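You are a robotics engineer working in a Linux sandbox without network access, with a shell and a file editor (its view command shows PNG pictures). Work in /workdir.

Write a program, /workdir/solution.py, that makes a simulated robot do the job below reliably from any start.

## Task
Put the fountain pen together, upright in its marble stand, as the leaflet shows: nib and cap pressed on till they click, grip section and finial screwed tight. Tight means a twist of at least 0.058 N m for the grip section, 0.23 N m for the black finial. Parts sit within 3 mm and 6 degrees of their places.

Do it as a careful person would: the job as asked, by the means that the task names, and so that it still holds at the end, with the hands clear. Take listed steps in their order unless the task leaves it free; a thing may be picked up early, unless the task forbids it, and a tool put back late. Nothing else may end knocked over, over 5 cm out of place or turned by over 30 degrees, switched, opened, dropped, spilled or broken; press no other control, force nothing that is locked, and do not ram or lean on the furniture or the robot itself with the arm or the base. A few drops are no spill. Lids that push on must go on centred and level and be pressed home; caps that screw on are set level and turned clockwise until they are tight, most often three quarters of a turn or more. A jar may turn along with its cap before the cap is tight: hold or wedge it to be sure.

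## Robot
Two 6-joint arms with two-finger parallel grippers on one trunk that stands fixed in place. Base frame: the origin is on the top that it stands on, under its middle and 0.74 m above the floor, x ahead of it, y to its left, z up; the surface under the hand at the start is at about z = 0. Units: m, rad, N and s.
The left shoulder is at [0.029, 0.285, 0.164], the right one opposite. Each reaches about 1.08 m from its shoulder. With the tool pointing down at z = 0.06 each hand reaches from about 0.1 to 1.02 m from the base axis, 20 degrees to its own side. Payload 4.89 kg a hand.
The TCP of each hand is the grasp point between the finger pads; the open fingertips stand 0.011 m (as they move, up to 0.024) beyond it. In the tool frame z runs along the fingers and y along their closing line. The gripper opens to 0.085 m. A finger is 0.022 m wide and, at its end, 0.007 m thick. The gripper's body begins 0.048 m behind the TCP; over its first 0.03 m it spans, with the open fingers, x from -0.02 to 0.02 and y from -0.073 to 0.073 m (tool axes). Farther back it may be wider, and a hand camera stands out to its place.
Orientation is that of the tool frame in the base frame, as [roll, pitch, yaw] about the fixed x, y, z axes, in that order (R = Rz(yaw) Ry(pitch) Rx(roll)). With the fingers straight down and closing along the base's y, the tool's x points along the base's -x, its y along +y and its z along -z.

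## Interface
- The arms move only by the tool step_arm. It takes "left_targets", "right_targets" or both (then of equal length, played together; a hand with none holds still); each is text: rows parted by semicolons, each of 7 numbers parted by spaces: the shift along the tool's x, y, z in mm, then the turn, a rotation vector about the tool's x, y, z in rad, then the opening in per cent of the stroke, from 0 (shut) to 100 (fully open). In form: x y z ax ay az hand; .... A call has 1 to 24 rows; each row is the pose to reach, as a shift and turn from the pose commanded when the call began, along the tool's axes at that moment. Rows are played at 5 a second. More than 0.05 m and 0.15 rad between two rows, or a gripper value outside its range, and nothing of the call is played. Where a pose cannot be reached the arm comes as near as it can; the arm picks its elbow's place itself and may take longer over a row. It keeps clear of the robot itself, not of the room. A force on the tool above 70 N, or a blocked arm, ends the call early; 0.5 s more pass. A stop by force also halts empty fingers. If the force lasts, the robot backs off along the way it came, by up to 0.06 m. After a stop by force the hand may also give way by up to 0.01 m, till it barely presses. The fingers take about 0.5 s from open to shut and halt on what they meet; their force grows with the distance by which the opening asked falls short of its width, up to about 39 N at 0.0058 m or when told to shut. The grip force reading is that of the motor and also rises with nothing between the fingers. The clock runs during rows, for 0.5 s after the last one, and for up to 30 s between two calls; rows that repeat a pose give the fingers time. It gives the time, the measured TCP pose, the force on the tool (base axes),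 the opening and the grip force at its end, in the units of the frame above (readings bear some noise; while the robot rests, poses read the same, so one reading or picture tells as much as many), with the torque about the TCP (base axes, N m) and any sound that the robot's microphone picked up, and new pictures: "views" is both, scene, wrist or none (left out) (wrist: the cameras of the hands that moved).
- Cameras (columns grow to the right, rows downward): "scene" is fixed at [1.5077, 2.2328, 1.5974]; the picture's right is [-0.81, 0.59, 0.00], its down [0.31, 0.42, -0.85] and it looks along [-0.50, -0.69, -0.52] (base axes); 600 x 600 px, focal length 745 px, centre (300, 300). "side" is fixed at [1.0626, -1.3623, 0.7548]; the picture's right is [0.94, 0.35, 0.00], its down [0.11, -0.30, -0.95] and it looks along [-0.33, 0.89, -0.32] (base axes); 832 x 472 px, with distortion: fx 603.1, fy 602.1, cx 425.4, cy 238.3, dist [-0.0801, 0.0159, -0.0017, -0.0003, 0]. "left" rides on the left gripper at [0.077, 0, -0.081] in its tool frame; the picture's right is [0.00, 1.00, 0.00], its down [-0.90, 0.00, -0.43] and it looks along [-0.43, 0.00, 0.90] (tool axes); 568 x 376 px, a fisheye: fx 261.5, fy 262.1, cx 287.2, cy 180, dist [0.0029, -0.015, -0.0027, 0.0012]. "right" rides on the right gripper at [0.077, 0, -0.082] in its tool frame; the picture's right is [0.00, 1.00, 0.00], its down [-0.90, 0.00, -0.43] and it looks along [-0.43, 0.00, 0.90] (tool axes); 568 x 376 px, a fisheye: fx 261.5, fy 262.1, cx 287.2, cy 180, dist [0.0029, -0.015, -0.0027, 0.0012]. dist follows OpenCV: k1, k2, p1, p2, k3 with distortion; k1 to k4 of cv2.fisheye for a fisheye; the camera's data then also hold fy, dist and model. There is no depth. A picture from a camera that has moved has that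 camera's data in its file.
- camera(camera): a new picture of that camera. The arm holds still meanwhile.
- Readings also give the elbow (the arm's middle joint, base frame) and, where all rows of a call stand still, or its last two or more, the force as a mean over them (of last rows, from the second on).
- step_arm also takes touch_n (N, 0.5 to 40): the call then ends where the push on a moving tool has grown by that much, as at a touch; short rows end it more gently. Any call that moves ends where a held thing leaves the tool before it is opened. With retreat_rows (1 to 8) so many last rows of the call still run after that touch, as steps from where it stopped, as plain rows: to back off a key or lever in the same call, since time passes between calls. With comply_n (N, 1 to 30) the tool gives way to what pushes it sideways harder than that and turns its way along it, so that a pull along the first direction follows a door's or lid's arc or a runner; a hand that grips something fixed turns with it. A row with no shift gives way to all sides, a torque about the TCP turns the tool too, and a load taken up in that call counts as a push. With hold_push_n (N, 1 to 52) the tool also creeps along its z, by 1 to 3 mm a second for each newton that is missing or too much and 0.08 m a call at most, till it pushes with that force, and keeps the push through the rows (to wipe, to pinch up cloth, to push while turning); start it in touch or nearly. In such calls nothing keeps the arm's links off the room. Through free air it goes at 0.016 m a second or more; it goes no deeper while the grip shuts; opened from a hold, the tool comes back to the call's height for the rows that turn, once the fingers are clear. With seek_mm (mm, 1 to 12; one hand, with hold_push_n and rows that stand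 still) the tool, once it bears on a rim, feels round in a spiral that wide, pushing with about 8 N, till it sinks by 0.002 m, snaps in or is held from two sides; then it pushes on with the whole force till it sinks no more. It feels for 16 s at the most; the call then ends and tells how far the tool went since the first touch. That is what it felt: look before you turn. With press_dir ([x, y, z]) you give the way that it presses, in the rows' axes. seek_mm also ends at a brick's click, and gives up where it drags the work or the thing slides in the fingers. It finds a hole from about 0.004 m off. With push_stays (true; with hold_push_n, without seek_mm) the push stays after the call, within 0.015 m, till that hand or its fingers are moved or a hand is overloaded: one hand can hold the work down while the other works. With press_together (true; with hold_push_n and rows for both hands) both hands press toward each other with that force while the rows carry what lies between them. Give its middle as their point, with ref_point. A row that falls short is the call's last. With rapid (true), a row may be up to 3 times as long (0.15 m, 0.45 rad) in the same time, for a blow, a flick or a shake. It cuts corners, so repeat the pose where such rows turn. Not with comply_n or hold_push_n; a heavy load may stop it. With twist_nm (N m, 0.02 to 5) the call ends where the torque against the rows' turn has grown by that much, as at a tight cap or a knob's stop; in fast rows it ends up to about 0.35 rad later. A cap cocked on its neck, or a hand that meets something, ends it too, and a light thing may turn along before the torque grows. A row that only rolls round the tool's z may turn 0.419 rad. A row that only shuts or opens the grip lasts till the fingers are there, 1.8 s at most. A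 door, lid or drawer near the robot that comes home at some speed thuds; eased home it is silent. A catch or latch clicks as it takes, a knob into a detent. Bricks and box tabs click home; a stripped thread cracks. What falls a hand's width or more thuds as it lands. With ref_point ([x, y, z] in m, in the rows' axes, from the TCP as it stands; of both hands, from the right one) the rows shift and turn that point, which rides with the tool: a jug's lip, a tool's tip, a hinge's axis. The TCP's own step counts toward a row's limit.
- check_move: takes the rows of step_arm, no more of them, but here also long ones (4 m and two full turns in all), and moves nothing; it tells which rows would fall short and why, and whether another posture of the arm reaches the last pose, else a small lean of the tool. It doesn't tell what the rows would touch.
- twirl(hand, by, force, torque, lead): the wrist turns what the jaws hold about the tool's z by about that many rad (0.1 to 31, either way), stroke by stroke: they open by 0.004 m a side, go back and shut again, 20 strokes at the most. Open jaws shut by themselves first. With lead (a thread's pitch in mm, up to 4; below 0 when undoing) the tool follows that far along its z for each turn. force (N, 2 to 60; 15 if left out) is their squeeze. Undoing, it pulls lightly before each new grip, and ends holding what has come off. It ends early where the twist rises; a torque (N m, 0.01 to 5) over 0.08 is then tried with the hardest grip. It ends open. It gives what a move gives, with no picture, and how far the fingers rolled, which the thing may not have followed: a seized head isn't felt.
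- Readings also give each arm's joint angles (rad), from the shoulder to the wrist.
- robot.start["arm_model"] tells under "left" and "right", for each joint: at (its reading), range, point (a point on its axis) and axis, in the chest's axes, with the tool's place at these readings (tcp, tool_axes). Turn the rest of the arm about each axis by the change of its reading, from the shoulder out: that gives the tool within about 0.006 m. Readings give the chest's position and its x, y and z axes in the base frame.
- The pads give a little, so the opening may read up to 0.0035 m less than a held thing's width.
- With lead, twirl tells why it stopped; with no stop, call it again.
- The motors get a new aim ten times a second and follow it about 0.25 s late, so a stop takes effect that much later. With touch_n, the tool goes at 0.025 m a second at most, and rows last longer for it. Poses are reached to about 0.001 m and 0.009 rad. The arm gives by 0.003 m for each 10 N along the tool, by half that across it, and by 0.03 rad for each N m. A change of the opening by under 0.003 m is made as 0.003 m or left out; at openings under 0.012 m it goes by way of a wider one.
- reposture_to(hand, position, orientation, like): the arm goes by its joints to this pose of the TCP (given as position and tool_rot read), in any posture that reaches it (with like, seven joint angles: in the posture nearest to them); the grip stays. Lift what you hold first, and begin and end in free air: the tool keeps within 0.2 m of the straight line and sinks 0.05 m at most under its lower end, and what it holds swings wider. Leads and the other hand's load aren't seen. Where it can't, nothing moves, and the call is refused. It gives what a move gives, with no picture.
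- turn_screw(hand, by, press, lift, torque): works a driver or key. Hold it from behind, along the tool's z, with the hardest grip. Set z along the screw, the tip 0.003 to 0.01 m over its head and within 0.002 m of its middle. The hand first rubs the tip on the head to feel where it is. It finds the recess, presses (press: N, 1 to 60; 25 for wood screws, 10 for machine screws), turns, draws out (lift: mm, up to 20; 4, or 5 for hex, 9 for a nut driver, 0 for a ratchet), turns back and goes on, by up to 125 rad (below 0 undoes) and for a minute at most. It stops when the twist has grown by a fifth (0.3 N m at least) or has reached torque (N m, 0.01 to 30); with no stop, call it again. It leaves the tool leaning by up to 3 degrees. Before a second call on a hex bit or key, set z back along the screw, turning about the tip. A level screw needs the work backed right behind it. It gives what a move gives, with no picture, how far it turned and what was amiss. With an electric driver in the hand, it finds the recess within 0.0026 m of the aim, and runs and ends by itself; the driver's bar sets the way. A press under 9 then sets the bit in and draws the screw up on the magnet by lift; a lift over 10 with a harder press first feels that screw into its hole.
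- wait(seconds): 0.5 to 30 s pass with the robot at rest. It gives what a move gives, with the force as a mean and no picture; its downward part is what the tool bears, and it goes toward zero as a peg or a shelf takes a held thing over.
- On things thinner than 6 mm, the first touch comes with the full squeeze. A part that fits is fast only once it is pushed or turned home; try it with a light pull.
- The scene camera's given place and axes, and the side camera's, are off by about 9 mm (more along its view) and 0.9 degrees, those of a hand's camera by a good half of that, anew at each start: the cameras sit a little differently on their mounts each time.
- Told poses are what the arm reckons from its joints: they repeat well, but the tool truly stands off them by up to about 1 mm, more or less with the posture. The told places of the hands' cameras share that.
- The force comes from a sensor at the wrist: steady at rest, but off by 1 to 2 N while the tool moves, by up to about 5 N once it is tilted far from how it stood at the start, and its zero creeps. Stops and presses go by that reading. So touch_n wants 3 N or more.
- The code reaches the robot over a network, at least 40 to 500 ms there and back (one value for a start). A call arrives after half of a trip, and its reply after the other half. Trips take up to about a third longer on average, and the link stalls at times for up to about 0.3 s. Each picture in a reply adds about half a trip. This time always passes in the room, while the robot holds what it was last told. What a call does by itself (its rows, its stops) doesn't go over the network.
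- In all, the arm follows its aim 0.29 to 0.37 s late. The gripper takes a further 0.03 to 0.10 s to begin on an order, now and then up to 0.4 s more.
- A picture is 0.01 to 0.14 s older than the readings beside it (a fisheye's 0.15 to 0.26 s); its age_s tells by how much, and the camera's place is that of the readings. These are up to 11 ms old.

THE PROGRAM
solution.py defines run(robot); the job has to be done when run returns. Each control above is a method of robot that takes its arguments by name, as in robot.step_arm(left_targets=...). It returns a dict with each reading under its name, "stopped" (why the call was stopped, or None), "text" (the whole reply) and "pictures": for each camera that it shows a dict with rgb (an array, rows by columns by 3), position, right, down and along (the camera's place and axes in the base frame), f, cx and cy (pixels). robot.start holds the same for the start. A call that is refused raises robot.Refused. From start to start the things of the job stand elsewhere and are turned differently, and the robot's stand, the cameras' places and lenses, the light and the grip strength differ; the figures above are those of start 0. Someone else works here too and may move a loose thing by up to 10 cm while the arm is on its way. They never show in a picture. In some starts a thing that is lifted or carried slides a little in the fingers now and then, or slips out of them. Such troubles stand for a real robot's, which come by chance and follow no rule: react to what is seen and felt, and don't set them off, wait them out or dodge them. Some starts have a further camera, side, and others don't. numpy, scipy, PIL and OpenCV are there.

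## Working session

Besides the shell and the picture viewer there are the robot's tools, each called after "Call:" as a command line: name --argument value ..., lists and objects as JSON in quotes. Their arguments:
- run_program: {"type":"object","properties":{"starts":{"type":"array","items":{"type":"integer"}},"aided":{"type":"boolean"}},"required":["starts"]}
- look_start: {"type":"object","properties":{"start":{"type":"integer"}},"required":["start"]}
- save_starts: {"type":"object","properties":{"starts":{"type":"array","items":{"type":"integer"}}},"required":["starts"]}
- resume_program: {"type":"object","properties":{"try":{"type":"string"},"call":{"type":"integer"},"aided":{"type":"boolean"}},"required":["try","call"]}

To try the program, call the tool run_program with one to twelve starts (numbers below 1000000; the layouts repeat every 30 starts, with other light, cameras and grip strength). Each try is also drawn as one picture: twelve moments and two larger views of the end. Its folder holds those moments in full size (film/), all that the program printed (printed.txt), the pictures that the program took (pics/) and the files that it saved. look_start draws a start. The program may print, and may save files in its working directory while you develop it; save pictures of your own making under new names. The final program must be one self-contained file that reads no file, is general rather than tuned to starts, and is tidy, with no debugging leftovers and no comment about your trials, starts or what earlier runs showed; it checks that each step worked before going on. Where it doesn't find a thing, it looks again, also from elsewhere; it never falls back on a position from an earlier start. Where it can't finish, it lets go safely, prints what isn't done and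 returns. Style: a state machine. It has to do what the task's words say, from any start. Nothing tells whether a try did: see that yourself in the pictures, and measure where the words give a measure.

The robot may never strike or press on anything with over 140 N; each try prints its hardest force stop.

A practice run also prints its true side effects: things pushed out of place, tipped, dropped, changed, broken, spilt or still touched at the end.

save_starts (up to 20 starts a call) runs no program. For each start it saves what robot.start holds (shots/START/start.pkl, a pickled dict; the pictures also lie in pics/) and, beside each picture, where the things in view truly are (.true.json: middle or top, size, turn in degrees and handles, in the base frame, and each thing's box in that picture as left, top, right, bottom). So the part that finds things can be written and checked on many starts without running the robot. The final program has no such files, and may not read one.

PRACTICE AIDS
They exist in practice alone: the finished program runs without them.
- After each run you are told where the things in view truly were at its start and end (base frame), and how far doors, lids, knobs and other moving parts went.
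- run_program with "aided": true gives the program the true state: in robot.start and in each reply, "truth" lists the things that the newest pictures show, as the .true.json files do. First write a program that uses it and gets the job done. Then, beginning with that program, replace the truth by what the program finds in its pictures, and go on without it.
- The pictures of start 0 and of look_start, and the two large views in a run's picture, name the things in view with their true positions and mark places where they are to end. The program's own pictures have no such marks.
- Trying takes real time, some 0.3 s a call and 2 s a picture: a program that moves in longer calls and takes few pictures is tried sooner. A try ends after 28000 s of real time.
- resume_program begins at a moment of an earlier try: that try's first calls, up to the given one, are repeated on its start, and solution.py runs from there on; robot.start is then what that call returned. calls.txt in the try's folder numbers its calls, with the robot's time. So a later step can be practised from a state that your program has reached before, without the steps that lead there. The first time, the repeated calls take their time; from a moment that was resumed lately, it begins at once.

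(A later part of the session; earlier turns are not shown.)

```bash
cd /workdir; cat src/s60_plan.py src/s70_find.py src/s75_pen.py
```

```text
# ---------------------------------------------------------------------------
# What is where, and ways for the arms among it
# ---------------------------------------------------------------------------

class Scene:
    """Where things are believed to be.

    loose: the poses of parts that lie about; pen: those of parts on the stand, in its frame;
    held: for a hand, its part and that part's pose in the tool; untouched: the parts that may still
    stand in their holders, even where the pictures leave that in doubt."""

    def __init__(self):
        self.board = self.stand = None
        self.loose, self.pen, self.held = {}, {}, {}
        self.untouched = {part for part in PARTS if part.holder is not None}

    def move_board(self, board):
        carried = board @ inv(self.board)
        self.board, self.stand = board, carried @ self.stand
        self.loose = {part: carried @ T for part, T in self.loose.items()}

    def pegs(self):
        return [(shape, self.board @ T) for shape, T in PEGS]

    def bodies(self, without=()):
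        """The pegs, the stand and the parts that are not in a hand, as (shape, pose)."""
        parts = {**self.loose, **{part: self.stand @ T for part, T in self.pen.items()}}
        return (self.pegs() + [(shape, self.stand @ T) for shape, T in STAND]
                + [(part.shape, T) for part, T in parts.items() if part not in without])

    def solids(self, without=(), blanket=0.0):
        """With a blanket, the mat counts as so much higher, for what may lie on it unseen."""
        doubtful = [(part.shape, self.board @ part.holder) for part in PARTS if part in self.untouched and part not in without]
        boxes = [(self.board @ T, half, margin) for T, half, margin in SURROUNDINGS + [(*MAT_BOX, blanket)]]
        return Solids.of(self.bodies(without) + doubtful, boxes)

    def on_axis(self, height, spin=0.0):
        return self.stand @ pose(height * EZ) @ turn(EZ, spin)


def arm_balls(arm, q, gripper):
    T, chain = arm.forward(q)
    return link_balls(chain), placed(T, gripper)


class Space:
    """The room that one arm has at an opening, with a load (part, pose in the tool) or without."""

    TRANSIT = 0.015

    def __init__(self, rig, hand, solids, width, load=None, other=None):
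        self.arm, self.solids, self.other = rig.arms[hand], solids, other
        self.gripper = hand_balls(width)
        if load is not None:
            self.gripper = np.vstack([placed(load[1], load[0].balls), self.gripper])

    def balls(self, T):
        return np.vstack(arm_balls(self.arm, self.arm.joints(T, strict=False), self.gripper))

    def room_at(self, q):
        links, gripper = arm_balls(self.arm, q, self.gripper)
        balls = np.vstack([links, gripper])
        room = min(self.solids.room(balls), room_between(gripper[-8:], links[FOREARM]))
        return room if self.other is None else min(room, room_between(balls, self.other) - 0.004)

    def room(self, *poses):
        """The least room at some poses; it is -1 where one is out of reach."""
        joints = [self.arm.joints(T) for T in poses]
        return -1.0 if any(q is None for q in joints) else min(self.room_at(q) for q in joints)

    def leg(self, a, b, pace=1.0):
        """Joint angles on a straight way, a row apart, slow at both ends."""
        poses = [self.arm.forward(a + t * (b - a))[0] for t in np.linspace(0, 1, 9)]
        steps = [inv(A) @ B for A, B in zip(poses, poses[1:])]
        rows = 8 * max(max(np.linalg.norm(S[:3, 3]) / 0.044, np.linalg.norm(rotvec(S)) / 0.135) for S in steps)
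        speeds = np.array([0.25, 0.6] + [1.0] * int(max(rows * pace - 0.5, 0)) + [0.6, 0.25])
        return [a + t * (b - a) for t in np.cumsum(speeds) / speeds.sum()]

    def route(self, start, goal):
        """Poses, a row apart, along a free way; None if none is found."""
        ends = [self.arm.joints(start, strict=False), self.arm.joints(goal)]
        if ends[0] is None or ends[1] is None or self.room_at(ends[1]) < 0:
            return None
        slack = [self.room_at(q) - 0.001 for q in ends]

        def clear(q):
            allowed = [room + 0.05 * np.abs(q - end).max() for room, end in zip(slack, ends)]
            return self.room_at(q) >= min(self.TRANSIT, *allowed)

        def free(corners):
            return all(clear(q) for a, b in zip(corners, corners[1:]) for q in self.leg(a, b, pace=2.5))

        def lifted(T, by):
            return self.arm.joints(shifted(T, by * EZ)) if by else self.arm.joints(T, strict=False)

        lifts = sorted(itertools.product((0, 0.05, 0.11), repeat=2), key=sum)
        detours = [[lifted(start, a), lifted(goal, b)] for a, b in lifts]
        detours = [pair for pair in detours if pair[0] is not None and pair[1] is not None]
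        chance = np.random.default_rng(0)
        for attempt in range(len(detours) + 150):
            first, last = detours[attempt % len(detours)]
            between = []
            if attempt >= len(detours):
                via = first + chance.uniform(0.2, 0.8) * (last - first) + chance.normal(0, 0.1 + attempt / 250, 6)
                between = [np.clip(via, self.arm.low, self.arm.high)]
            corners = [ends[0], first, *between, last, ends[1]]
            corners = [ends[0]] + [b for a, b in zip(corners, corners[1:]) if np.abs(b - a).max() > 1e-6]
            if all(clear(q) for q in between) and free(corners):
                way = [self.arm.forward(q)[0] for a, b in zip(corners, corners[1:]) for q in self.leg(a, b)]
                return way or [goal]
        return None


BLANKET = 0.018


class Mover:
    """Takes the hands from place to place."""

    PARKED = {hand: pose([0.32, 0.29 * SIDE[hand], 0.52]) @ aimed(0, 0) for hand in HANDS}

    def __init__(self, rig, scene):
        self.rig, self.scene = rig, scene

    def swept(self, hand, poses, width=None):
        """Balls that cover an arm and its load in some poses."""
        space = Space(self.rig, hand, None, self.rig.width(hand) if width is None else width, self.scene.held.get(hand))
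        return np.vstack([space.balls(T) for T in poses])

    def space(self, hand, width, without=(), other=None, load=None, blanket=0.0):
        """other: balls that cover the other arm; if none are given, it is taken to be parked."""
        if other is None:
            other = self.swept(OTHER[hand], [self.PARKED[OTHER[hand]]], STROKE)
        return Space(self.rig, hand, self.scene.solids(without, blanket), width, load, other)

    def try_go(self, hand, goal, opening=None):
        """Go to a pose, if there is a free way; the jaws go to an opening meanwhile."""
        rig = self.rig
        opening = rig.opening[hand] if opening is None else opening
        other = self.swept(OTHER[hand], [rig.tool(OTHER[hand])])
        space = self.space(hand, max(opening, rig.width(hand)), other=other, load=self.scene.held.get(hand), blanket=BLANKET)
        way = space.route(rig.tool(hand), goal)
        if way is None:
            return False
        rig.opening[hand] = opening
        stopped = rig.play(hand, way)["stopped"]
        if stopped:
            raise Trouble(f"the {hand} arm was stopped on its way: {stopped}")
        return True

    def go(self, hand, goal, opening=None):
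        """The same; the other arm makes way if it has to."""
        return self.try_go(hand, goal, opening) or (self.park(OTHER[hand]) and self.try_go(hand, goal, opening))

    def park(self, hand):
        """Gives whether the hand has moved."""
        there = np.linalg.norm((self.rig.tool(hand) - self.PARKED[hand])[:3, 3]) < 0.02
        return not there and self.try_go(hand, self.PARKED[hand])


# ---------------------------------------------------------------------------
# Finding the board and the parts in pictures
# ---------------------------------------------------------------------------

VIEW_SIGMA = [0.0004] * 3 + [0.001] * 3


def mat_points(board):
    return apply(board, grid(np.arange(-0.15, 0.18, 0.01), np.arange(-0.35, 0.36, 0.01), [0.0]))


class Search:
    """Scores poses of a body by the colours in some pictures, leaving out what other bodies hide."""

    def __init__(self, views, hiding=()):
        self.views = views
        self.depths = [view.clear_depth(view.hands() + list(hiding)) for view in views]

    def pixels(self, index, points, alone=False):
        """Rows and columns of some points in a picture, and which show there (alone: with no other body behind)."""
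        view = self.views[index]
        column, row = np.moveaxis(np.clip(view.project(points) + 0.5, 0, view.size - 1).astype(int), -1, 0)
        needed = FAR if alone else np.linalg.norm(points - view.T[:3, 3], axis=-1)
        return row, column, self.depths[index][row, column] >= needed

    def best_views(self, part, T):
        """The indices of the three nearest pictures that show enough of a part."""
        points = apply(T, part.skin[::7])
        distances = [np.linalg.norm(view.T[:3, 3] - part.middle(T)) for view in self.views]
        return [index for index in np.argsort(distances) if self.pixels(index, points)[2].mean() > 0.4][:3]

    def colour(self, index, part, T):
        """How well a picture has a part's colours where it should show it."""
        view = self.views[index]
        points, materials = surface(part.shape, T, view.T[:3, 3])
        row, column, shows = self.pixels(index, apply(T, points))
        return view.maps[materials, row, column][shows].sum() / (shows.sum() + 1)

    def shares(self, poses, points, materials, surround=0.0):
        """For each pose, how well some points look like their materials (more than their surroundings do)."""
        world = points @ poses[:, :3, :3].transpose(0, 2, 1) + poses[:, None, :3, 3]
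        like, shown = [], []
        for index, view in enumerate(self.views):
            row, column, shows = self.pixels(index, world, alone=True)
            like.append(view.maps[materials, row, column] - surround * view.broad[materials, row // 4, column // 4])
            shown.append(shows)
        like, shown = np.array(like), np.array(shown)
        return (like * shown).sum((0, 2)) / (shown.sum((0, 2)) + 0.1) * np.minimum(shown.any(0).mean(1) + 0.4, 1)


def find_board(views):
    """The board's pose by its white block, gold socket and wooden pegs on the mat; None if it is not seen."""
    ring = np.array([[x, y, 0] for x in (-1, 0, 1) for y in (-1, 0, 1) if x or y])
    groups = [(ring * [0.03, 0.04, 0] + 0.022 * EZ, WHITE), (np.outer([0.034, 0.042, 0.05], EZ), GOLD),
              (ring * [0.065, 0.075, 0], MAT), (np.array([apply(T, shape.middle) for shape, T in PEGS]), WOOD)]
    search = Search(views)

    def best(xs, ys, yaws):
        poses = np.array([turn(EZ, yaw) for yaw in yaws])[None].repeat(len(xs) * len(ys), 0)
        poses[:, :, :3, 3] = grid(xs, ys, [MAT_TOP])[:, None]
        poses = poses.reshape(-1, 4, 4)
        merit = np.prod([search.shares(poses, *group) + 0.05 for group in groups], axis=0)
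        return poses[merit.argmax()], merit.max()

    x, y = best(np.arange(0.3, 0.8, 0.006), np.arange(-0.35, 0.35, 0.006), [0])[0][:2, 3]
    near = np.arange(-0.012, 0.0121, 0.002)
    board, merit = best(x + near, y + near, sorted(np.arange(-12, 12.1, 1.0), key=abs))
    return board if merit > 0.05 else None


def calibrate(rig, scene, views):
    """Fit the board's pose, how the cameras sit on the hands, and how far the hands stand off their told poses."""
    sigma = [0.01, 0.01, 0.02] + ([0.001, 0.001, 0.0004] + [0.005] * 3 + [0.01] * 3) * 2 + VIEW_SIGMA * len(views)

    def unpack(x):
        by_hand = dict(zip(HANDS, x[3:21].reshape(2, 9)))
        return (scene.board @ nudge([x[0], x[1], 0, 0, 0, x[2]]), {hand: by_hand[hand][:3] for hand in HANDS},
                {hand: rig.mount[hand] @ nudge(by_hand[hand][3:]) for hand in HANDS})

    def model(x):
        board, offset, mount = unpack(x)
        fixtures = [(shape, board @ T) for shape, T in PEGS + STAND]
        rest = [(SHEET, board)] + [(part.shape, board @ part.holder) for part in PARTS if part.holder is not None]
        out = []
        for view, error in zip(views, x[21:].reshape(-1, 6)):
            tool = shifted(view.tools[view.hand], offset[view.hand]) @ nudge(error)
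            out.append((tool @ mount[view.hand], [(hand_shape(view.widths[view.hand]), tool)] + fixtures, rest))
        return out

    fit = Fit(views, model, sigma, spans=(14, 12, 10, 8, 6, 4, 3, 2, 2))
    for view, (camera, fitted, _) in zip(views, model(fit.x)):
        view.T, view.tools[view.hand] = camera, fitted[0][1]
    scene.board, offset, rig.mount = unpack(fit.x)
    scene.stand = scene.board
    rig.offset = {hand: rig.offset[hand] + offset[hand] for hand in HANDS}
    return fit


def track_board(scene, views):
    """Follow the board where pictures show it a little elsewhere; gives False if they show that it is far off."""
    def model(x):
        carried = scene.board @ nudge([x[0], x[1], 0, 0, 0, x[2]]) @ inv(scene.board)
        bodies = [(shape, carried @ T) for shape, T in scene.bodies() + [(SHEET, scene.board)]]
        return [(view.T @ nudge(error), bodies[:len(PEGS)], bodies[len(PEGS):] + view.hands())
                for view, error in zip(views, x[3:].reshape(-1, 6))]

    fit = Fit(views, model, [0.004, 0.004, 0.01] + VIEW_SIGMA * len(views), spans=(10, 7, 5, 3, 2))
    share, count = fit.support()
    if share > 0.45 and count > 60 and np.linalg.norm(fit.x[:3] * [1, 1, 0.2]) > 0.002:
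        scene.move_board(scene.board @ nudge([fit.x[0], fit.x[1], 0, 0, 0, fit.x[2]]))
    return share > 0.3 or len(fit.owner) < 120


def surface(shape, T, eye):
    """Points on a shape as an eye sees it, and their materials."""
    eye = apply(inv(T), eye)
    line = np.linspace(-shape.reach, shape.reach, 60)
    rays = unit(shape.middle + grid(line, line, [0.0]) @ axes(shape.middle - eye, [0.3, 0.5, 0.8]).T - eye)
    depth, material = shape.cast(eye, rays)
    hit = np.flatnonzero(np.isfinite(depth))
    weight = np.bincount(material[hit])[material[hit]] ** -0.5
    chosen = np.random.default_rng(0).choice(hit, 64, p=weight / weight.sum())
    return eye + rays[chosen] * depth[chosen, None], material[chosen]


def ground(board, points):
    """The height of what lies under some points: the marble, the mat or the top."""
    local = apply(inv(board), points)[..., :2]
    on = [((local > shape.bounds[0, :2]) & (local < shape.bounds[1, :2])).all(-1) for shape in (MARBLE, SHEET)]
    return np.select(on, [MAT_TOP + MARBLE.bounds[1, 2], MAT_TOP], 0.0)


def sunk(part, T, board):
    """How deep a part in some pose would reach into what lies under it."""
    points = apply(T, part.balls[:, :3])
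    inset = [ground(board, points + by) for by in 3 * MM * np.array([EX, -EX, EY, -EY])]
    return (np.min(inset, axis=0) - points[:, 2]).max()


def guesses(part, search, board):
    """(merit, pose) for the ways in which a part may lie where the pictures show its colour."""
    found = []
    for rest in part.rests:
        points, materials = surface(part.shape, rest, EZ)
        colour = np.bincount(materials).argmax()
        own = apply(rest, points[materials == colour])
        anchor = own[np.linalg.norm(own - own.mean(0), axis=1).argmin()]
        spots = []
        for view, depth in zip(search.views, search.depths):
            rays = view.rays(np.argwhere((view.maps[colour] > 0.6) & (depth >= FAR))[:, ::-1].astype(float))
            rays = rays[rays[:, 2] < -0.45]
            for level in (0.0, MAT_TOP, MAT_TOP + MARBLE.bounds[1, 2]):
                hits = view.T[:3, 3] + rays * ((level + anchor[2] - view.T[2, 3]) / rays[:, 2:])
                hits[:, 2] = level
                local = np.abs(apply(inv(board), hits)[:, :2] - [0.01, 0])
                spots.append(hits[(np.abs(ground(board, hits) - level) < MM) & (local < [0.2, 0.5]).all(1)])
        spots = np.vstack(spots)
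        spots = spots[np.unique((spots[:, :2] // 0.0025) @ [1, 1000], return_index=True)[1]]
        if not len(spots):
            continue
        at_spots = np.tile(pose(anchor[2] * EZ), (len(spots), 1, 1))
        at_spots[:, :3, 3] += spots
        spots = spots[np.argsort(-search.shares(at_spots, MM * np.array([EX, -EX, EY, -EY]), colour, 1.0))[:300]]
        yaws = [0] if abs(rest[2, 2]) > 0.99 and not part.front else np.arange(0, 360, 10)
        poses = np.array([turn(EZ, yaw) @ shifted(rest, -anchor * [1, 1, 0]) for yaw in yaws])[None].repeat(len(spots), 0)
        poses[:, :, :3, 3] += spots[:, None]
        rough = search.shares(poses.reshape(-1, 4, 4), points[:16], materials[:16], 1.0).reshape(len(spots), -1)
        poses = poses[np.arange(len(spots))[:, None], np.argsort(-rough)[:, :3]].reshape(-1, 4, 4)
        found += zip(search.shares(poses, points, materials, 1.0), poses)
    return sorted(found, key=lambda guess: -guess[0])


def apart(part, A, B):
    return np.linalg.norm(part.middle(A) - part.middle(B))


def alike(part, A, B):
    """Whether two poses of a part are near enough to lead to the same fit."""
    turned_alike = angle(A[:3, 2], B[:3, 2]) < 30 and not (part.front and angle(A[:3, 0], B[:3, 0]) > 50)
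    return turned_alike and apart(part, A, B) < 0.007


def levelled(part, T):
    """A pose tipped about the part's middle into the nearest of its rests."""
    up, ups = T[2, :3], [rest[2, :3] for rest in part.rests]
    if not part.front:
        ups = [np.hypot(*u[:2]) * heading(azimuth_of(up)) + u[2] * EZ for u in ups]
    nearest = max(ups, key=lambda u: u @ up)
    axis = np.cross(nearest, up)
    return T @ about(part.shape.middle, [0, 0, 0, *axis / (np.linalg.norm(axis) + 1e-12) * np.radians(angle(nearest, up))])


def grounded(part, T, board):
    return shifted(T, sunk(part, T, board) * EZ)


def settled(part, T, board):
    """A fitted pose, put exactly into a rest if it is near enough to one."""
    rest = grounded(part, levelled(part, T), board)
    near = angle(rest[:3, 2], T[:3, 2]) < 5 and angle(rest[:3, 0], T[:3, 0]) < 18 and apart(part, rest, T) < 0.002
    return rest if near else T


def refine(part, T, views, others, level=False):
    """Fit a loose part's pose, or only slide it on the level; the last picture counts as exact."""
    middle = part.middle(T)
    sigma = [0.003, 0.003, 1e-6, 1e-6, 1e-6, 0.1, 1e-6] if level else [0.003, 0.003, 0.001, 0.08, 0.08, 0.15, 0.3]
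    sigma[6] = sigma[6] if part.front else 1e-6
    rests = [others + view.hands() for view in views]

    def placed_by(x):
        return about(middle, x[:6]) @ T @ pose(R=rot(x[6] * EZ))

    def model(x):
        body, errors = [(part.shape, placed_by(x))], np.append(x[7:], [0, 0, 0]).reshape(-1, 3)
        return [(shifted(view.T, error), body, rest) for view, error, rest in zip(views, errors, rests)]

    fit = Fit(views, model, sigma + [0.0004] * 3 * (len(views) - 1), spans=(5, 3.5, 2.5, 2, 2))
    return placed_by(fit.x), fit


def sightings(part, search, board, fixed):
    """(merit, pose) of the places where the pictures may show a loose part, among bodies known for sure."""
    starts, found, solids = [], [], Solids.of(fixed)
    for merit, T in guesses(part, search, board):
        if merit < 0.15 or len(starts) == 16:
            break
        near = [other for other in starts if apart(part, T, other) < 0.035]
        if len(near) < 6 and not any(alike(part, T, other) for other in near):
            starts.append(T)
    home = [] if part.holder is None else [board @ part.holder]
    for index, start in enumerate(home + starts):
        views = search.best_views(part, start)
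        if not views:
            continue
        T, fit = refine(part, start, [search.views[i] for i in views[::-1]], fixed + [(SHEET, board)], level=index < len(home))
        share, count = fit.support()
        colour = np.mean(sorted(search.colour(i, part, T) for i in views)[-2:])
        depth, room = sunk(part, T, board), solids.room(placed(T, part.balls))
        likely = 1.3 if index < len(home) else ramp(depth, -0.02, -0.004) * ramp(depth, 0.007, 0.003) * ramp(room, -0.005, -0.002)
        found.append((share * min(count / 25, 1) * (0.3 + 0.7 * colour) * likely, T))
    return sorted(found, key=lambda sighting: -sighting[0])


def locate(scene, views, parts):
    """For each of some loose parts that the pictures may show: (merit, pose).  No two get the same thing."""
    fixed = scene.bodies(without=parts)
    search = Search(views, [body for body in fixed if body[0] is not MARBLE])
    found = [(merit, part, T) for part in parts for merit, T in sightings(part, search, scene.board, fixed)]
    seen = {}
    for merit, part, T in sorted(found, key=lambda sighting: -sighting[0]):
        taken = [Solids.of([(other.shape, place)]).distances(apply(T, part.skin)).min(0) < MM
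                 for other, (_, place) in seen.items()]
        if part not in seen and all(inside.mean() < 0.15 for inside in taken):
            seen[part] = merit, settled(part, T, scene.board)
    return seen


class PenFit(Fit):
    """Fits the pen in its stand, and what a hand holds over it, to pictures taken at one moment.

    The given hand's told pose counts as exact, so stand, axis and hold are as that hand has to take
    them.  pen holds the parts' poses from the axis.  unsure is a part on the pen whose height,
    lean and turn are to be found out; guess is its pose, or the held part's, to start from."""

    def __init__(self, rig, scene, views, hand, unsure=None, guess=None):
        self.scene, self.tool, self.views = scene, rig.tool(hand), views
        self.load, self.first_hold = scene.held.get(hand, (None, None))
        self.first_pen = dict(scene.pen)
        if guess is not None and unsure is not None:
            self.first_pen[unsure] = guess
        elif guess is not None:
            self.first_hold = guess
        sigmas = [[0.0012] * 3 + [0.002, 0.002, 0.005], [0.0003] * 2 + [0.0001, 0.012, 0.012, 1e-6]]
        sigmas.append([0.003, 0.0003, 0.003, 0.02, 0.08, 0.02] if self.load else [1e-6] * 6)
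        for part in scene.pen:
            play = 0.0004 if part in (CARTRIDGE, BAND, CLIP) else 0.0001
            sigmas.append([0.001, 0.001, 0.004, 0.04, 0.04, 0.3 if part.front else 1e-6] if part is unsure
                          else [play, play, 0.0002, 1e-6, 1e-6, 0.05 if part.front else 1e-6])
        sigmas += [[0.0003] * 3 + [0.002] * 3 if view.hand == hand else [0.0012] * 3 + [0.003] * 3 for view in views]
        self.rest = [(SHEET, scene.board)] + scene.pegs() + [(part.shape, T) for part, T in scene.loose.items()]
        super().__init__(views, self.arrange, np.ravel(sigmas), spans=(10, 7, 5, 3.5, 2.5, 2, 2))
        self.arrange(self.x)

    def arrange(self, x):
        x = x.reshape(-1, 6)
        self.stand = self.scene.stand @ nudge(x[0])
        self.axis = self.stand @ about(SOCKET.middle, x[1])
        self.pen = {part: T @ nudge(six) for (part, T), six in zip(self.first_pen.items(), x[3:])}
        fitted = [(part.shape, self.axis @ T) for part, T in self.pen.items()]
        if self.load:
            self.hold = about(apply(self.first_hold, self.load.zone.mean() * EZ), x[2]) @ self.first_hold
            fitted.append((self.load.shape, self.tool @ self.hold))
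        fitted += [(shape, self.stand @ T) for shape, T in STAND]
        return [(view.T @ nudge(six), fitted, self.rest + view.hands()) for view, six in zip(self.views, x[3 + len(self.pen):])]

    def level_stand(self):
        """The stand's pose, kept flat on the mat."""
        return self.scene.stand @ nudge(self.x[:6] * [1, 1, 0, 0, 0, 1])

    def support_of(self, part):
        return self.support([*self.pen, self.load].index(part))
```

```bash
cd /workdir; cat src/s80_grasp.py src/s85_work.py
```

```text
# ---------------------------------------------------------------------------
# Choosing how to take a part, where to lay it down, and from where to watch it
# ---------------------------------------------------------------------------

PAD_HALF, PAD_LENGTH = 0.011, 0.0375
GAPE, TIGHT_GAPE = 0.009, 0.005
HOVER = 0.05
DEPTHS = np.array([11, 8, 6.5, 5.5, 4.5, 3.8, 3.2, 2.6, 2.1]) * MM
# Open places on the board, best first.
SPOTS = [(0.125, 0.0)] + [(x, side * y) for x, y in ((0.13, 0.05), (0.04, 0.16), (0.155, 0.16), (0.05, 0.28), (0.14, 0.28))
                          for side in (1, -1)]


def grasp_pose(part, lean, azimuth, spin, low, depth):
    """The tool in a part's frame; its pads cover the axis from a height up, and reach by a depth past it."""
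    T, forward = aimed(azimuth, lean, spin), heading(azimuth)
    cosine, sine = np.cos(np.radians(lean)), np.sin(np.radians(lean))
    edge = min(depth / max(cosine, 1e-6), 2 * PAD_HALF)
    corner = depth * forward + (low + edge * sine - (depth - edge * cosine) * cosine / max(sine, 1e-6)) * EZ
    return shifted(T, corner - finger_tip(part.width) * T[:3, 2] - PAD_HALF * (cosine * forward + sine * EZ))


def from_above(part, height, azimuth):
    """The tool on a part whose foot is at some height on the pen, from the pen's axis."""
    return shifted(grasp_pose(part, 0, azimuth, 0, part.lows[0], PAD_HALF), height * EZ)


def bearing(part, grasp):
    """The length along which the pads bear on a part, well inside their edges."""
    x, _, z = apply(inv(grasp), np.outer(np.linspace(*part.zone, 41), EZ)).T
    beyond = z - finger_tip(part.width)
    return np.ptp(part.zone) * np.mean((np.abs(x) < PAD_HALF - MM) & (beyond < -MM) & (beyond > -PAD_LENGTH))


def contacts(skin):
    """Where jaws that close along y meet some points, given from the middle of their tips, and how well
    they then hold: 0 unless they press on places that face each other well inside the pads, and up to 1."""
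    x, y, z = skin[(np.abs(skin[:, 0]) < PAD_HALF + MM) & (skin[:, 2] < 0.5 * MM)].T
    if len(y) < 8 or not 0.002 < np.ptp(y) < 0.032:
        return 0.0, 0.0, 0.0
    inset = np.minimum(PAD_HALF - MM - np.abs(x), -z)
    a, b = (np.flatnonzero((gap < 0.15 * MM) & (inset > 1.5 * MM)) for gap in (y - y.min(), y.max() - y))
    facing = np.hypot(x[a, None] - x[b], z[a, None] - z[b]) < MM + 0.1 * np.ptp(y)
    return y.min(), y.max(), min(np.minimum(inset[a, None], inset[b])[facing].max(initial=0) / 0.006, 1)


def top_station(part):
    """The height of a part's foot at which all of it is clear above the pen."""
    pen_top = max([SOCKET.bounds[1, 2]] + [p.seat + p.length for p in PARTS[:PARTS.index(part)]])
    return pen_top + 0.016 - part.shape.bounds[0, 2]


def ring_marks(T, radius, *heights):
    return apply(T, [radius * heading(phi) + z * EZ for phi in range(0, 360, 60) for z in heights])


@dataclasses.dataclass(eq=False)
class Grasp:
    merit: float
    tool: np.ndarray
    width: float
    opening: float
    style: tuple = None     # grasps of one style need the same room at the pen
    hand: str = None


def best_first(grasps):
    return sorted(grasps, key=lambda grasp: -grasp.merit)


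class Planner:
    def __init__(self, mover):
        self.mover, self.rig, self.scene = mover, mover.rig, mover.scene

    def approach(self, solids, tool, width):
        """(merit, opening) for jaws that come down round something; None if they don't fit."""
        for gape in (GAPE, TIGHT_GAPE):
            jaws = hand_balls(width + gape)
            around = solids.room(np.vstack([placed(backed(tool, by), jaws) for by in (0.012, 0.03)]))
            if around > 1.5 * MM and solids.room(placed(tool, np.vstack([jaws, hand_balls(width)]))) > 0.9 * MM:
                return min(around / 0.01, 0.6) + gape / 0.015, width + gape
        return None

    def grips(self, part, P):
        """The ways in which the jaws fit round a part in some pose, so as to put it on the pen."""
        upright = abs(P[2, 2]) > 0.9
        azimuths = azimuth_of(P[0] if upright else -P[2]) + (np.arange(0, 360, 15) if upright else np.arange(-36, 37, 12))
        solids = self.scene.solids(without=[part]).near(P[:3, 3], 0.2)
        own = Solids([(pose(middle), half, 0.0) for middle, half in part.shape.boxes()]) if part.shape.boxes() else None
        pads = np.vstack([hand_balls(part.width + TIGHT_GAPE), hand_balls(part.width)])
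        pads = pads[pads[:, 3] == 0]
        found = []
        for lean, azimuth, low, spin in itertools.product(part.leans, azimuths, part.lows, (0, 180)):
            R = P[:3, :3] @ aimed(azimuth, lean)[:3, :3]
            if R[2, 2] > -0.6 or (spin and not lean):
                continue
            for depth in DEPTHS if lean else DEPTHS[:1]:
                G = grasp_pose(part, lean, azimuth, spin, low, depth)
                if solids.room(placed(P @ G, pads)) > 0.95 * MM and (own is None or own.room(placed(G, pads)) > 0.3 * MM):
                    break
            else:
                continue
            borne = bearing(part, G) / min(np.ptp(part.zone), 0.012)
            way_in = self.approach(solids, P @ G, part.width) if borne > 0.35 else None
            if way_in:
                merit = min(borne, 1) + min(2 * depth / part.width, 0.7) + way_in[0] - 1.5 * abs(R[2, 1]) - lean / 300
                found.append(Grasp(merit, P @ G, part.width, way_in[1], (lean, spin, low, depth)))
        return best_first(found)

    def pinches(self, part, P):
        """The ways in which the jaws can lift a part at all, anywhere along it or by its ends; plain ones first."""
        solids = self.scene.solids(without=[part]).near(P[:3, 3], 0.2)
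        skin = apply(P, part.skin)
        azimuths = azimuth_of(P[:3, 2]) + np.arange(0, 360, 15 if abs(P[2, 2]) > 0.9 else 90)
        for pitches, rolls in (([0], [0]), ([-15, 15, -30, 30, -45, 45], [0]), ([0, -20, 20, -40, 40], [-10, 10, -20, 20])):
            found = []
            for azimuth, pitch, roll in grid(azimuths, pitches, rolls):
                frame = pose(apply(P, part.zone.mean() * EZ)) @ aimed(azimuth, pitch) @ turn(EX, roll)
                local = apply(inv(frame), skin)
                for middle in np.arange(-0.032, 0.033, 0.004):
                    for tip in local[:, 2].max() - np.array([1, 2, 3, 4, 5.5, 7, 10, 13]) * MM:
                        left, right, hold = contacts(local - [middle, 0, tip])
                        tool = frame @ pose([middle, (left + right) / 2, tip - finger_tip(right - left)])
                        way_in = hold and self.approach(solids, tool, right - left)
                        if way_in:
                            merit = way_in[0] + hold - abs(middle) / 0.02 - (right - left) / 0.06 - abs(pitch) / 100 - abs(roll) / 40
                            found.append(Grasp(merit, tool, right - left, way_in[1]))
                            break
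            yield from best_first(found)

    def reachable(self, part, grasps):
        """Some grasps, each with every hand that can reach it."""
        space = functools.cache(lambda hand, opening: self.mover.space(hand, opening, [part]))
        for grasp in grasps:
            for hand in HANDS if grasp.tool[1, 3] > 0 else HANDS[::-1]:
                room = space(hand, grasp.opening).room
                if room(grasp.tool) > 0 and room(backed(grasp.tool, HOVER), shifted(grasp.tool, 0.04 * EZ)) > 0.002:
                    yield dataclasses.replace(grasp, hand=hand)

    def spins(self, hand, part, hold):
        """(room, spin) for the turns about the pen's axis in which a hand can put on what it holds."""
        scene = self.scene
        if scene.solids([part]).room(placed(scene.on_axis(part.release) @ inv(hold), hand_balls(part.width))) < 0.2 * MM:
            return []
        space, found = self.mover.space(hand, part.width + GAPE, [part, *scene.pen]), []
        for spin in np.arange(-180, 180, 10):
            tools = [scene.on_axis(height, spin) @ inv(hold) for height in (part.release, top_station(part) + 0.01)]
            room = space.room(*tools, backed(tools[0], 0.035))
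            if room > 0.006:
                joints = space.arm.joints(tools[0])
                found.append((min(room, 0.03, 0.1 * min(*(joints - space.arm.low), *(space.arm.high - joints))), spin))
        return sorted(found, key=lambda item: -item[0] + abs(item[1]) * (1e-4 if part.front else 1e-7))

    def direct(self, part, P, rooms):
        """Grasps from which a part can go straight onto the pen; rooms keeps the room there by hand and style."""
        for grasp in self.reachable(part, self.grips(part, P)):
            key = grasp.hand, grasp.style
            if key not in rooms:
                rooms[key] = max([room for room, _ in self.spins(grasp.hand, part, inv(grasp.tool) @ P)], default=0)
            if rooms[key]:
                grasp.merit += rooms[key] / 0.06
                yield grasp

    def resting_places(self, hand, part, hold, lay, rooms):
        """Poses in which a hand can lay down a part the way it lay, for a direct grasp to follow."""
        scene = self.scene
        space = self.mover.space(hand, part.width + GAPE, [part])
        things = Solids.of(scene.bodies([part]))
        lay = levelled(part, lay)
        for least in (2.4, 0.0):
            for (x, y), yaw in itertools.product(SPOTS, sorted(range(-180, 180, 30), key=abs)):
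                P = turn(EZ, yaw) @ lay
                P = grounded(part, shifted(P, apply(scene.board, [x, y, 0]) - part.middle(P)), scene.board)
                tool = P @ inv(hold)
                if (things.room(placed(P, part.balls)) > 0.02 and space.room(shifted(tool, 0.006 * EZ)) > 0.002
                        and space.room(shifted(tool, 0.04 * EZ), backed(tool, HOVER)) > 0.006
                        and any(grasp.merit > least for grasp in itertools.islice(self.direct(part, P, rooms), 3))):
                    yield P

    def lookouts(self, hand, marks, bodies, other, dips, distances, liking):
        """Poses from which a hand's camera sees some marks past some bodies, best first.

        other: balls of the other arm; liking: how good a direction of view is."""
        space, target = self.mover.space(hand, STROKE, other=other, blanket=BLANKET), marks.mean(0)
        eyes = []
        for azimuth, dip, distance in grid(np.arange(0, 360, 15), dips, distances):
            along = heading(azimuth) * np.cos(np.radians(dip)) - EZ * np.sin(np.radians(dip))
            eye = target - distance * along
            beyond = trace(bodies, eye, unit(marks - eye))[0] - np.linalg.norm(marks - eye, axis=1)
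            seen = np.mean(np.where(beyond > 0.1, 1.0, 0.7) * (beyond > 0))
            eyes.append((seen ** 2 * liking(along) / (distance + 0.1), eye, along))
        for _, eye, along in sorted(eyes, key=lambda item: -item[0]):
            for pitch, roll in itertools.product((-5, -20, 8), (180, 0, 120, -120, 60, -60)):
                T = pose(eye, axes(along, np.cross(along, EZ))) @ turn(EZ, roll) @ turn(EX, pitch) @ inv(MOUNT)
                if space.room(T) > 0.012:
                    yield T
                    break

    def twist(self, hand, part, azimuths, by, other=None):
        """(azimuth, degrees): where a hand from above can turn a part farthest toward a given turn; or None."""
        space = self.mover.space(hand, part.width + GAPE, self.scene.pen, other)

        @functools.cache
        def wrist(azimuth):
            tools = [self.scene.stand @ from_above(part, part.seat + up, azimuth) for up in (0, part.thread + 0.035)]
            return space.arm.joints(tools[0])[5] if space.room(*tools) > 0.006 else np.nan

        def reach(azimuth):
            turned, step = 0, 10 * np.sign(by)
            while abs(turned) < abs(by) and abs(wrist((azimuth + turned + step) % 360) - wrist((azimuth + turned) % 360)) < 1:
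                turned += step
            return np.clip(turned, -abs(by), abs(by))

        ways = [(azimuth, reach(azimuth)) for azimuth in azimuths if not np.isnan(wrist(azimuth % 360))]
        return max(ways, key=lambda way: abs(way[1]) - 2 * abs(wrist(way[0] % 360)), default=None)

    def holds(self, part, heights):
        """(hand, pose from the pen's axis) of the ways to hold a part of the pen from the side, roomiest first."""
        scene, found = self.scene, []
        others = scene.solids(without=[p for p in scene.pen if p is not CLIP])
        for hand in HANDS:
            space = self.mover.space(hand, part.width + 2 * GAPE, scene.pen)
            for lean, azimuth in grid((85, 78, 70), np.arange(0, 360, 8)):
                poses = [pose(height * EZ) @ backed(aimed(azimuth, lean, 180), finger_tip(part.width) - 0.01) for height in heights]
                if space.arm.joints(scene.stand @ poses[0]) is None:
                    continue
                H = next((H for H in poses if others.room(placed(scene.stand @ H, hand_balls(part.width))) > 0.7 * MM), None)
                room = -1 if H is None else space.room(*[scene.stand @ backed(H, by) for by in (0, 0.02, 0.04)])
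                if room > 0.005:
                    joints = space.arm.joints(scene.stand @ H)
                    slack = min(*(joints - space.arm.low), *(space.arm.high - joints))
                    found.append((min(room, 0.015, 0.1 * slack) + lean * 1e-4, hand, H))
        return [(hand, H) for _, hand, H in sorted(found, key=lambda item: -item[0])]

    def teams(self, part):
        """(holding hand, its pose from the pen's axis, (first azimuth, stroke) for the other) to screw a part on."""
        base, heights = COUNTERHOLD[part]
        found = []
        for hand, H in self.holds(base, heights)[:40]:
            other = self.mover.swept(hand, [self.scene.stand @ H], base.width + GAPE)
            way = self.twist(OTHER[hand], part, np.arange(0, 360, 10), -160, other)
            if way and way[1] <= -50:
                found.append((min(-way[1], 120) - 1.5 * len(found), hand, H, way))
        return [team[1:] for team in sorted(found, key=lambda team: -team[0])]


# ---------------------------------------------------------------------------
# What the hands do
# ---------------------------------------------------------------------------

EMPTY = 0.002           # jaws that are shut to less than this hold nothing
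LIKELY, SURE = 0.3, 0.45    # merits of a sighting
SEEN, WELL_SEEN = 0.3, 0.55  # shares of a part's edges that a fit has found


def spin_of(T):
    return azimuth_of(T[:3, 0])


class Worker:
    def __init__(self, robot):
        self.rig, self.scene = Rig(robot), Scene()
        self.mover = Mover(self.rig, self.scene)
        self.planner = Planner(self.mover)

    # Looking

    def look(self, hand):
        return self.rig.look(hand, mat_points(self.scene.board))

    def watch(self, hand, marks, bodies, dips, distances, liking, other=None):
        """Take a hand to where its camera sees some marks; gives whether there is such a place."""
        places = self.planner.lookouts(hand, marks, bodies, other, dips, distances, liking)
        return any(self.mover.go(hand, T, STROKE) for T in itertools.islice(places, 5))

    def view_of(self, point, distances, liking):
        """A picture of a place on the board from above, or None."""
        marks = ring_marks(pose(point), 0.012, 0.004)
        bodies = self.scene.bodies(without=self.scene.loose)
        for hand in HANDS if point[1] > 0 else HANDS[::-1]:
            if self.watch(hand, marks, bodies, (58, 70), distances, liking):
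                return self.look(hand)
        return None

    def post(self, worker, tools, width, marks, liking):
        """Post the other hand where it sees some marks on the pen, clear of a hand that works in some poses."""
        self.watch(OTHER[worker], marks, [(hand_shape(width), tools[0])], (12, 22, 35), (0.11, 0.13, 0.16, 0.2), liking,
                   self.mover.swept(worker, tools + [self.rig.tool(worker)], width + GAPE))

    def fit_pen(self, hand, part, guesses, enough=WELL_SEEN):
        """Look with both hands, and fit the pen with a part that is on it or held over it, from the best of some guesses."""
        views, fits = [self.look(h) for h in HANDS], []
        for guess in guesses:
            fits.append(PenFit(self.rig, self.scene, views, hand, part if part in self.scene.pen else None, guess))
            if fits[-1].support_of(part)[0] > enough:
                break
        fit = max(fits, key=lambda fit: np.prod(fit.support_of(part)))
        self.scene.stand = fit.level_stand()
        return fit

    # Taking and letting go

    def holding(self, hand):
        return self.rig.width(hand) > EMPTY

    def grip(self, hand, width):
        """Shut the jaws on something of a known width; if they meet none, they open and draw back."""
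        opening = self.rig.opening[hand]
        self.rig.jaws(hand, 0)
        found = self.rig.width(hand)
        if not max(width - 0.0035, EMPTY) < found < width + 0.002:
            self.let_go(hand, opening)
            raise Trouble(f"the {hand} jaws shut to {found / MM:.1f} mm, not {width / MM:.1f}")

    def let_go(self, hand, opening, by=HOVER):
        self.rig.jaws(hand, opening)
        self.rig.shift(hand, -by * self.rig.tool(hand)[:3, 2])

    def reach(self, hand, tool, point=None):
        """Go along the fingers to a pose, gently at the end.  With a point of the tool, that is placed exactly."""
        rig, start = self.rig, self.rig.tool(hand)
        distance = (inv(start) @ tool)[2, 3]
        stopped = rig.slide(hand, backed(tool, distance - 0.005))["stopped"]
        if point is not None:
            rig.settle(hand, backed(tool, distance - 0.005), point)
        stopped = stopped or rig.shift(hand, (inv(rig.tool(hand)) @ tool)[2, 3] * tool[:3, 2], 0.004, touch_n=5)["stopped"]
        short = (inv(rig.tool(hand)) @ tool)[2, 3]
        if stopped:
            rig.shift(hand, -(0.0008 if short < 0.0015 else distance - short) * tool[:3, 2])
        if stopped and short >= 0.0015:
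            raise Trouble(f"the {hand} hand met something {short / MM:.0f} mm short of its grasp")

    def take(self, part, grasp):
        """From above a loose part: see that it is still there, grasp it and lift it."""
        rig, scene, hand = self.rig, self.scene, grasp.hand
        hold = inv(grasp.tool) @ scene.loose[part]
        others = scene.bodies([part]) + [(SHEET, scene.board)]
        P, fit = refine(part, scene.loose[part], [self.look(hand)], others, level=True)
        share, count = fit.support()
        if share < SEEN or count < 8:
            raise Trouble(f"the {part.name} is not where it was")
        scene.loose[part] = P
        self.reach(hand, P @ inv(hold))
        self.grip(hand, grasp.width)
        scene.held[hand] = part, hold
        del scene.loose[part]
        scene.untouched.discard(part)
        on_pen = np.linalg.norm(apply(inv(scene.stand), P[:3, 3])[:2]) < 0.01
        self.carefully(hand, rig.shift(hand, (top_station(part) + MAT_TOP - P[2, 3] if on_pen else 0.04) * EZ))

    def carefully(self, hand, reply):
        if reply["stopped"] or not self.holding(hand):
            raise Trouble(f"the {hand} hand's load: {reply['stopped'] or 'gone'}")

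    def set_down(self, hand, P):
        """From above, lower what a hand holds to a pose on the mat, and leave it there."""
        rig, (part, hold) = self.rig, self.scene.held[hand]
        rig.shift(hand, (P[2, 3] - (rig.tool(hand) @ hold)[2, 3]) * EZ, 0.003, touch_n=4)
        del self.scene.held[hand]
        self.scene.loose[part] = P
        self.let_go(hand, rig.width(hand) + GAPE)

    # Work on the pen from above

    def over(self, part, azimuth):
        """The pose in which a hand waits over a part of the pen, and the one in which it grips it."""
        tool = self.scene.stand @ from_above(part, self.scene.pen[part][2, 3], azimuth)
        return backed(tool, part.length - part.lows[0] + 0.015), tool

    def hover(self, hand, part, azimuth):
        if not self.mover.go(hand, self.over(part, azimuth)[0], part.width + GAPE):
            raise Trouble(f"the {hand} hand finds no way to the {part.name}")

    def seize(self, hand, part, azimuth, axis):
        """From over it, grip a part of the pen on the axis that a fit has given."""
        self.reach(hand, axis @ from_above(part, self.scene.pen[part][2, 3], azimuth), np.zeros(3))
        self.grip(hand, part.width)

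    def release(self, hand, part):
        self.let_go(hand, part.width + GAPE, part.length - part.lows[0] + 0.015)

    def roll(self, hand, degrees, pace, sink=0.0, **options):
        """Turn a hand clockwise by so many degrees a row; gives how far it went, and whether it was stopped."""
        before, count = self.rig.tool(hand), min(int(abs(degrees) / pace) + 1, 24)
        rows = [pose(share * sink * EZ) @ turn(EZ, share * degrees) for share in np.arange(1, count + 1) / count]
        stopped = self.rig.rows(hand, rows, **options)["stopped"]
        return spin_of(inv(before) @ self.rig.tool(hand)), bool(stopped)

    def stroke(self, hand, part, degrees, pace, twist):
        """One stroke of screwing, from a grip to the same grip with open jaws; gives the same as roll."""
        done, stopped = self.roll(hand, degrees, pace, PITCH * degrees / 360, twist_nm=twist)
        self.rig.jaws(hand, part.width + GAPE)
        self.roll(hand, -done, 20)
        return done, stopped
```

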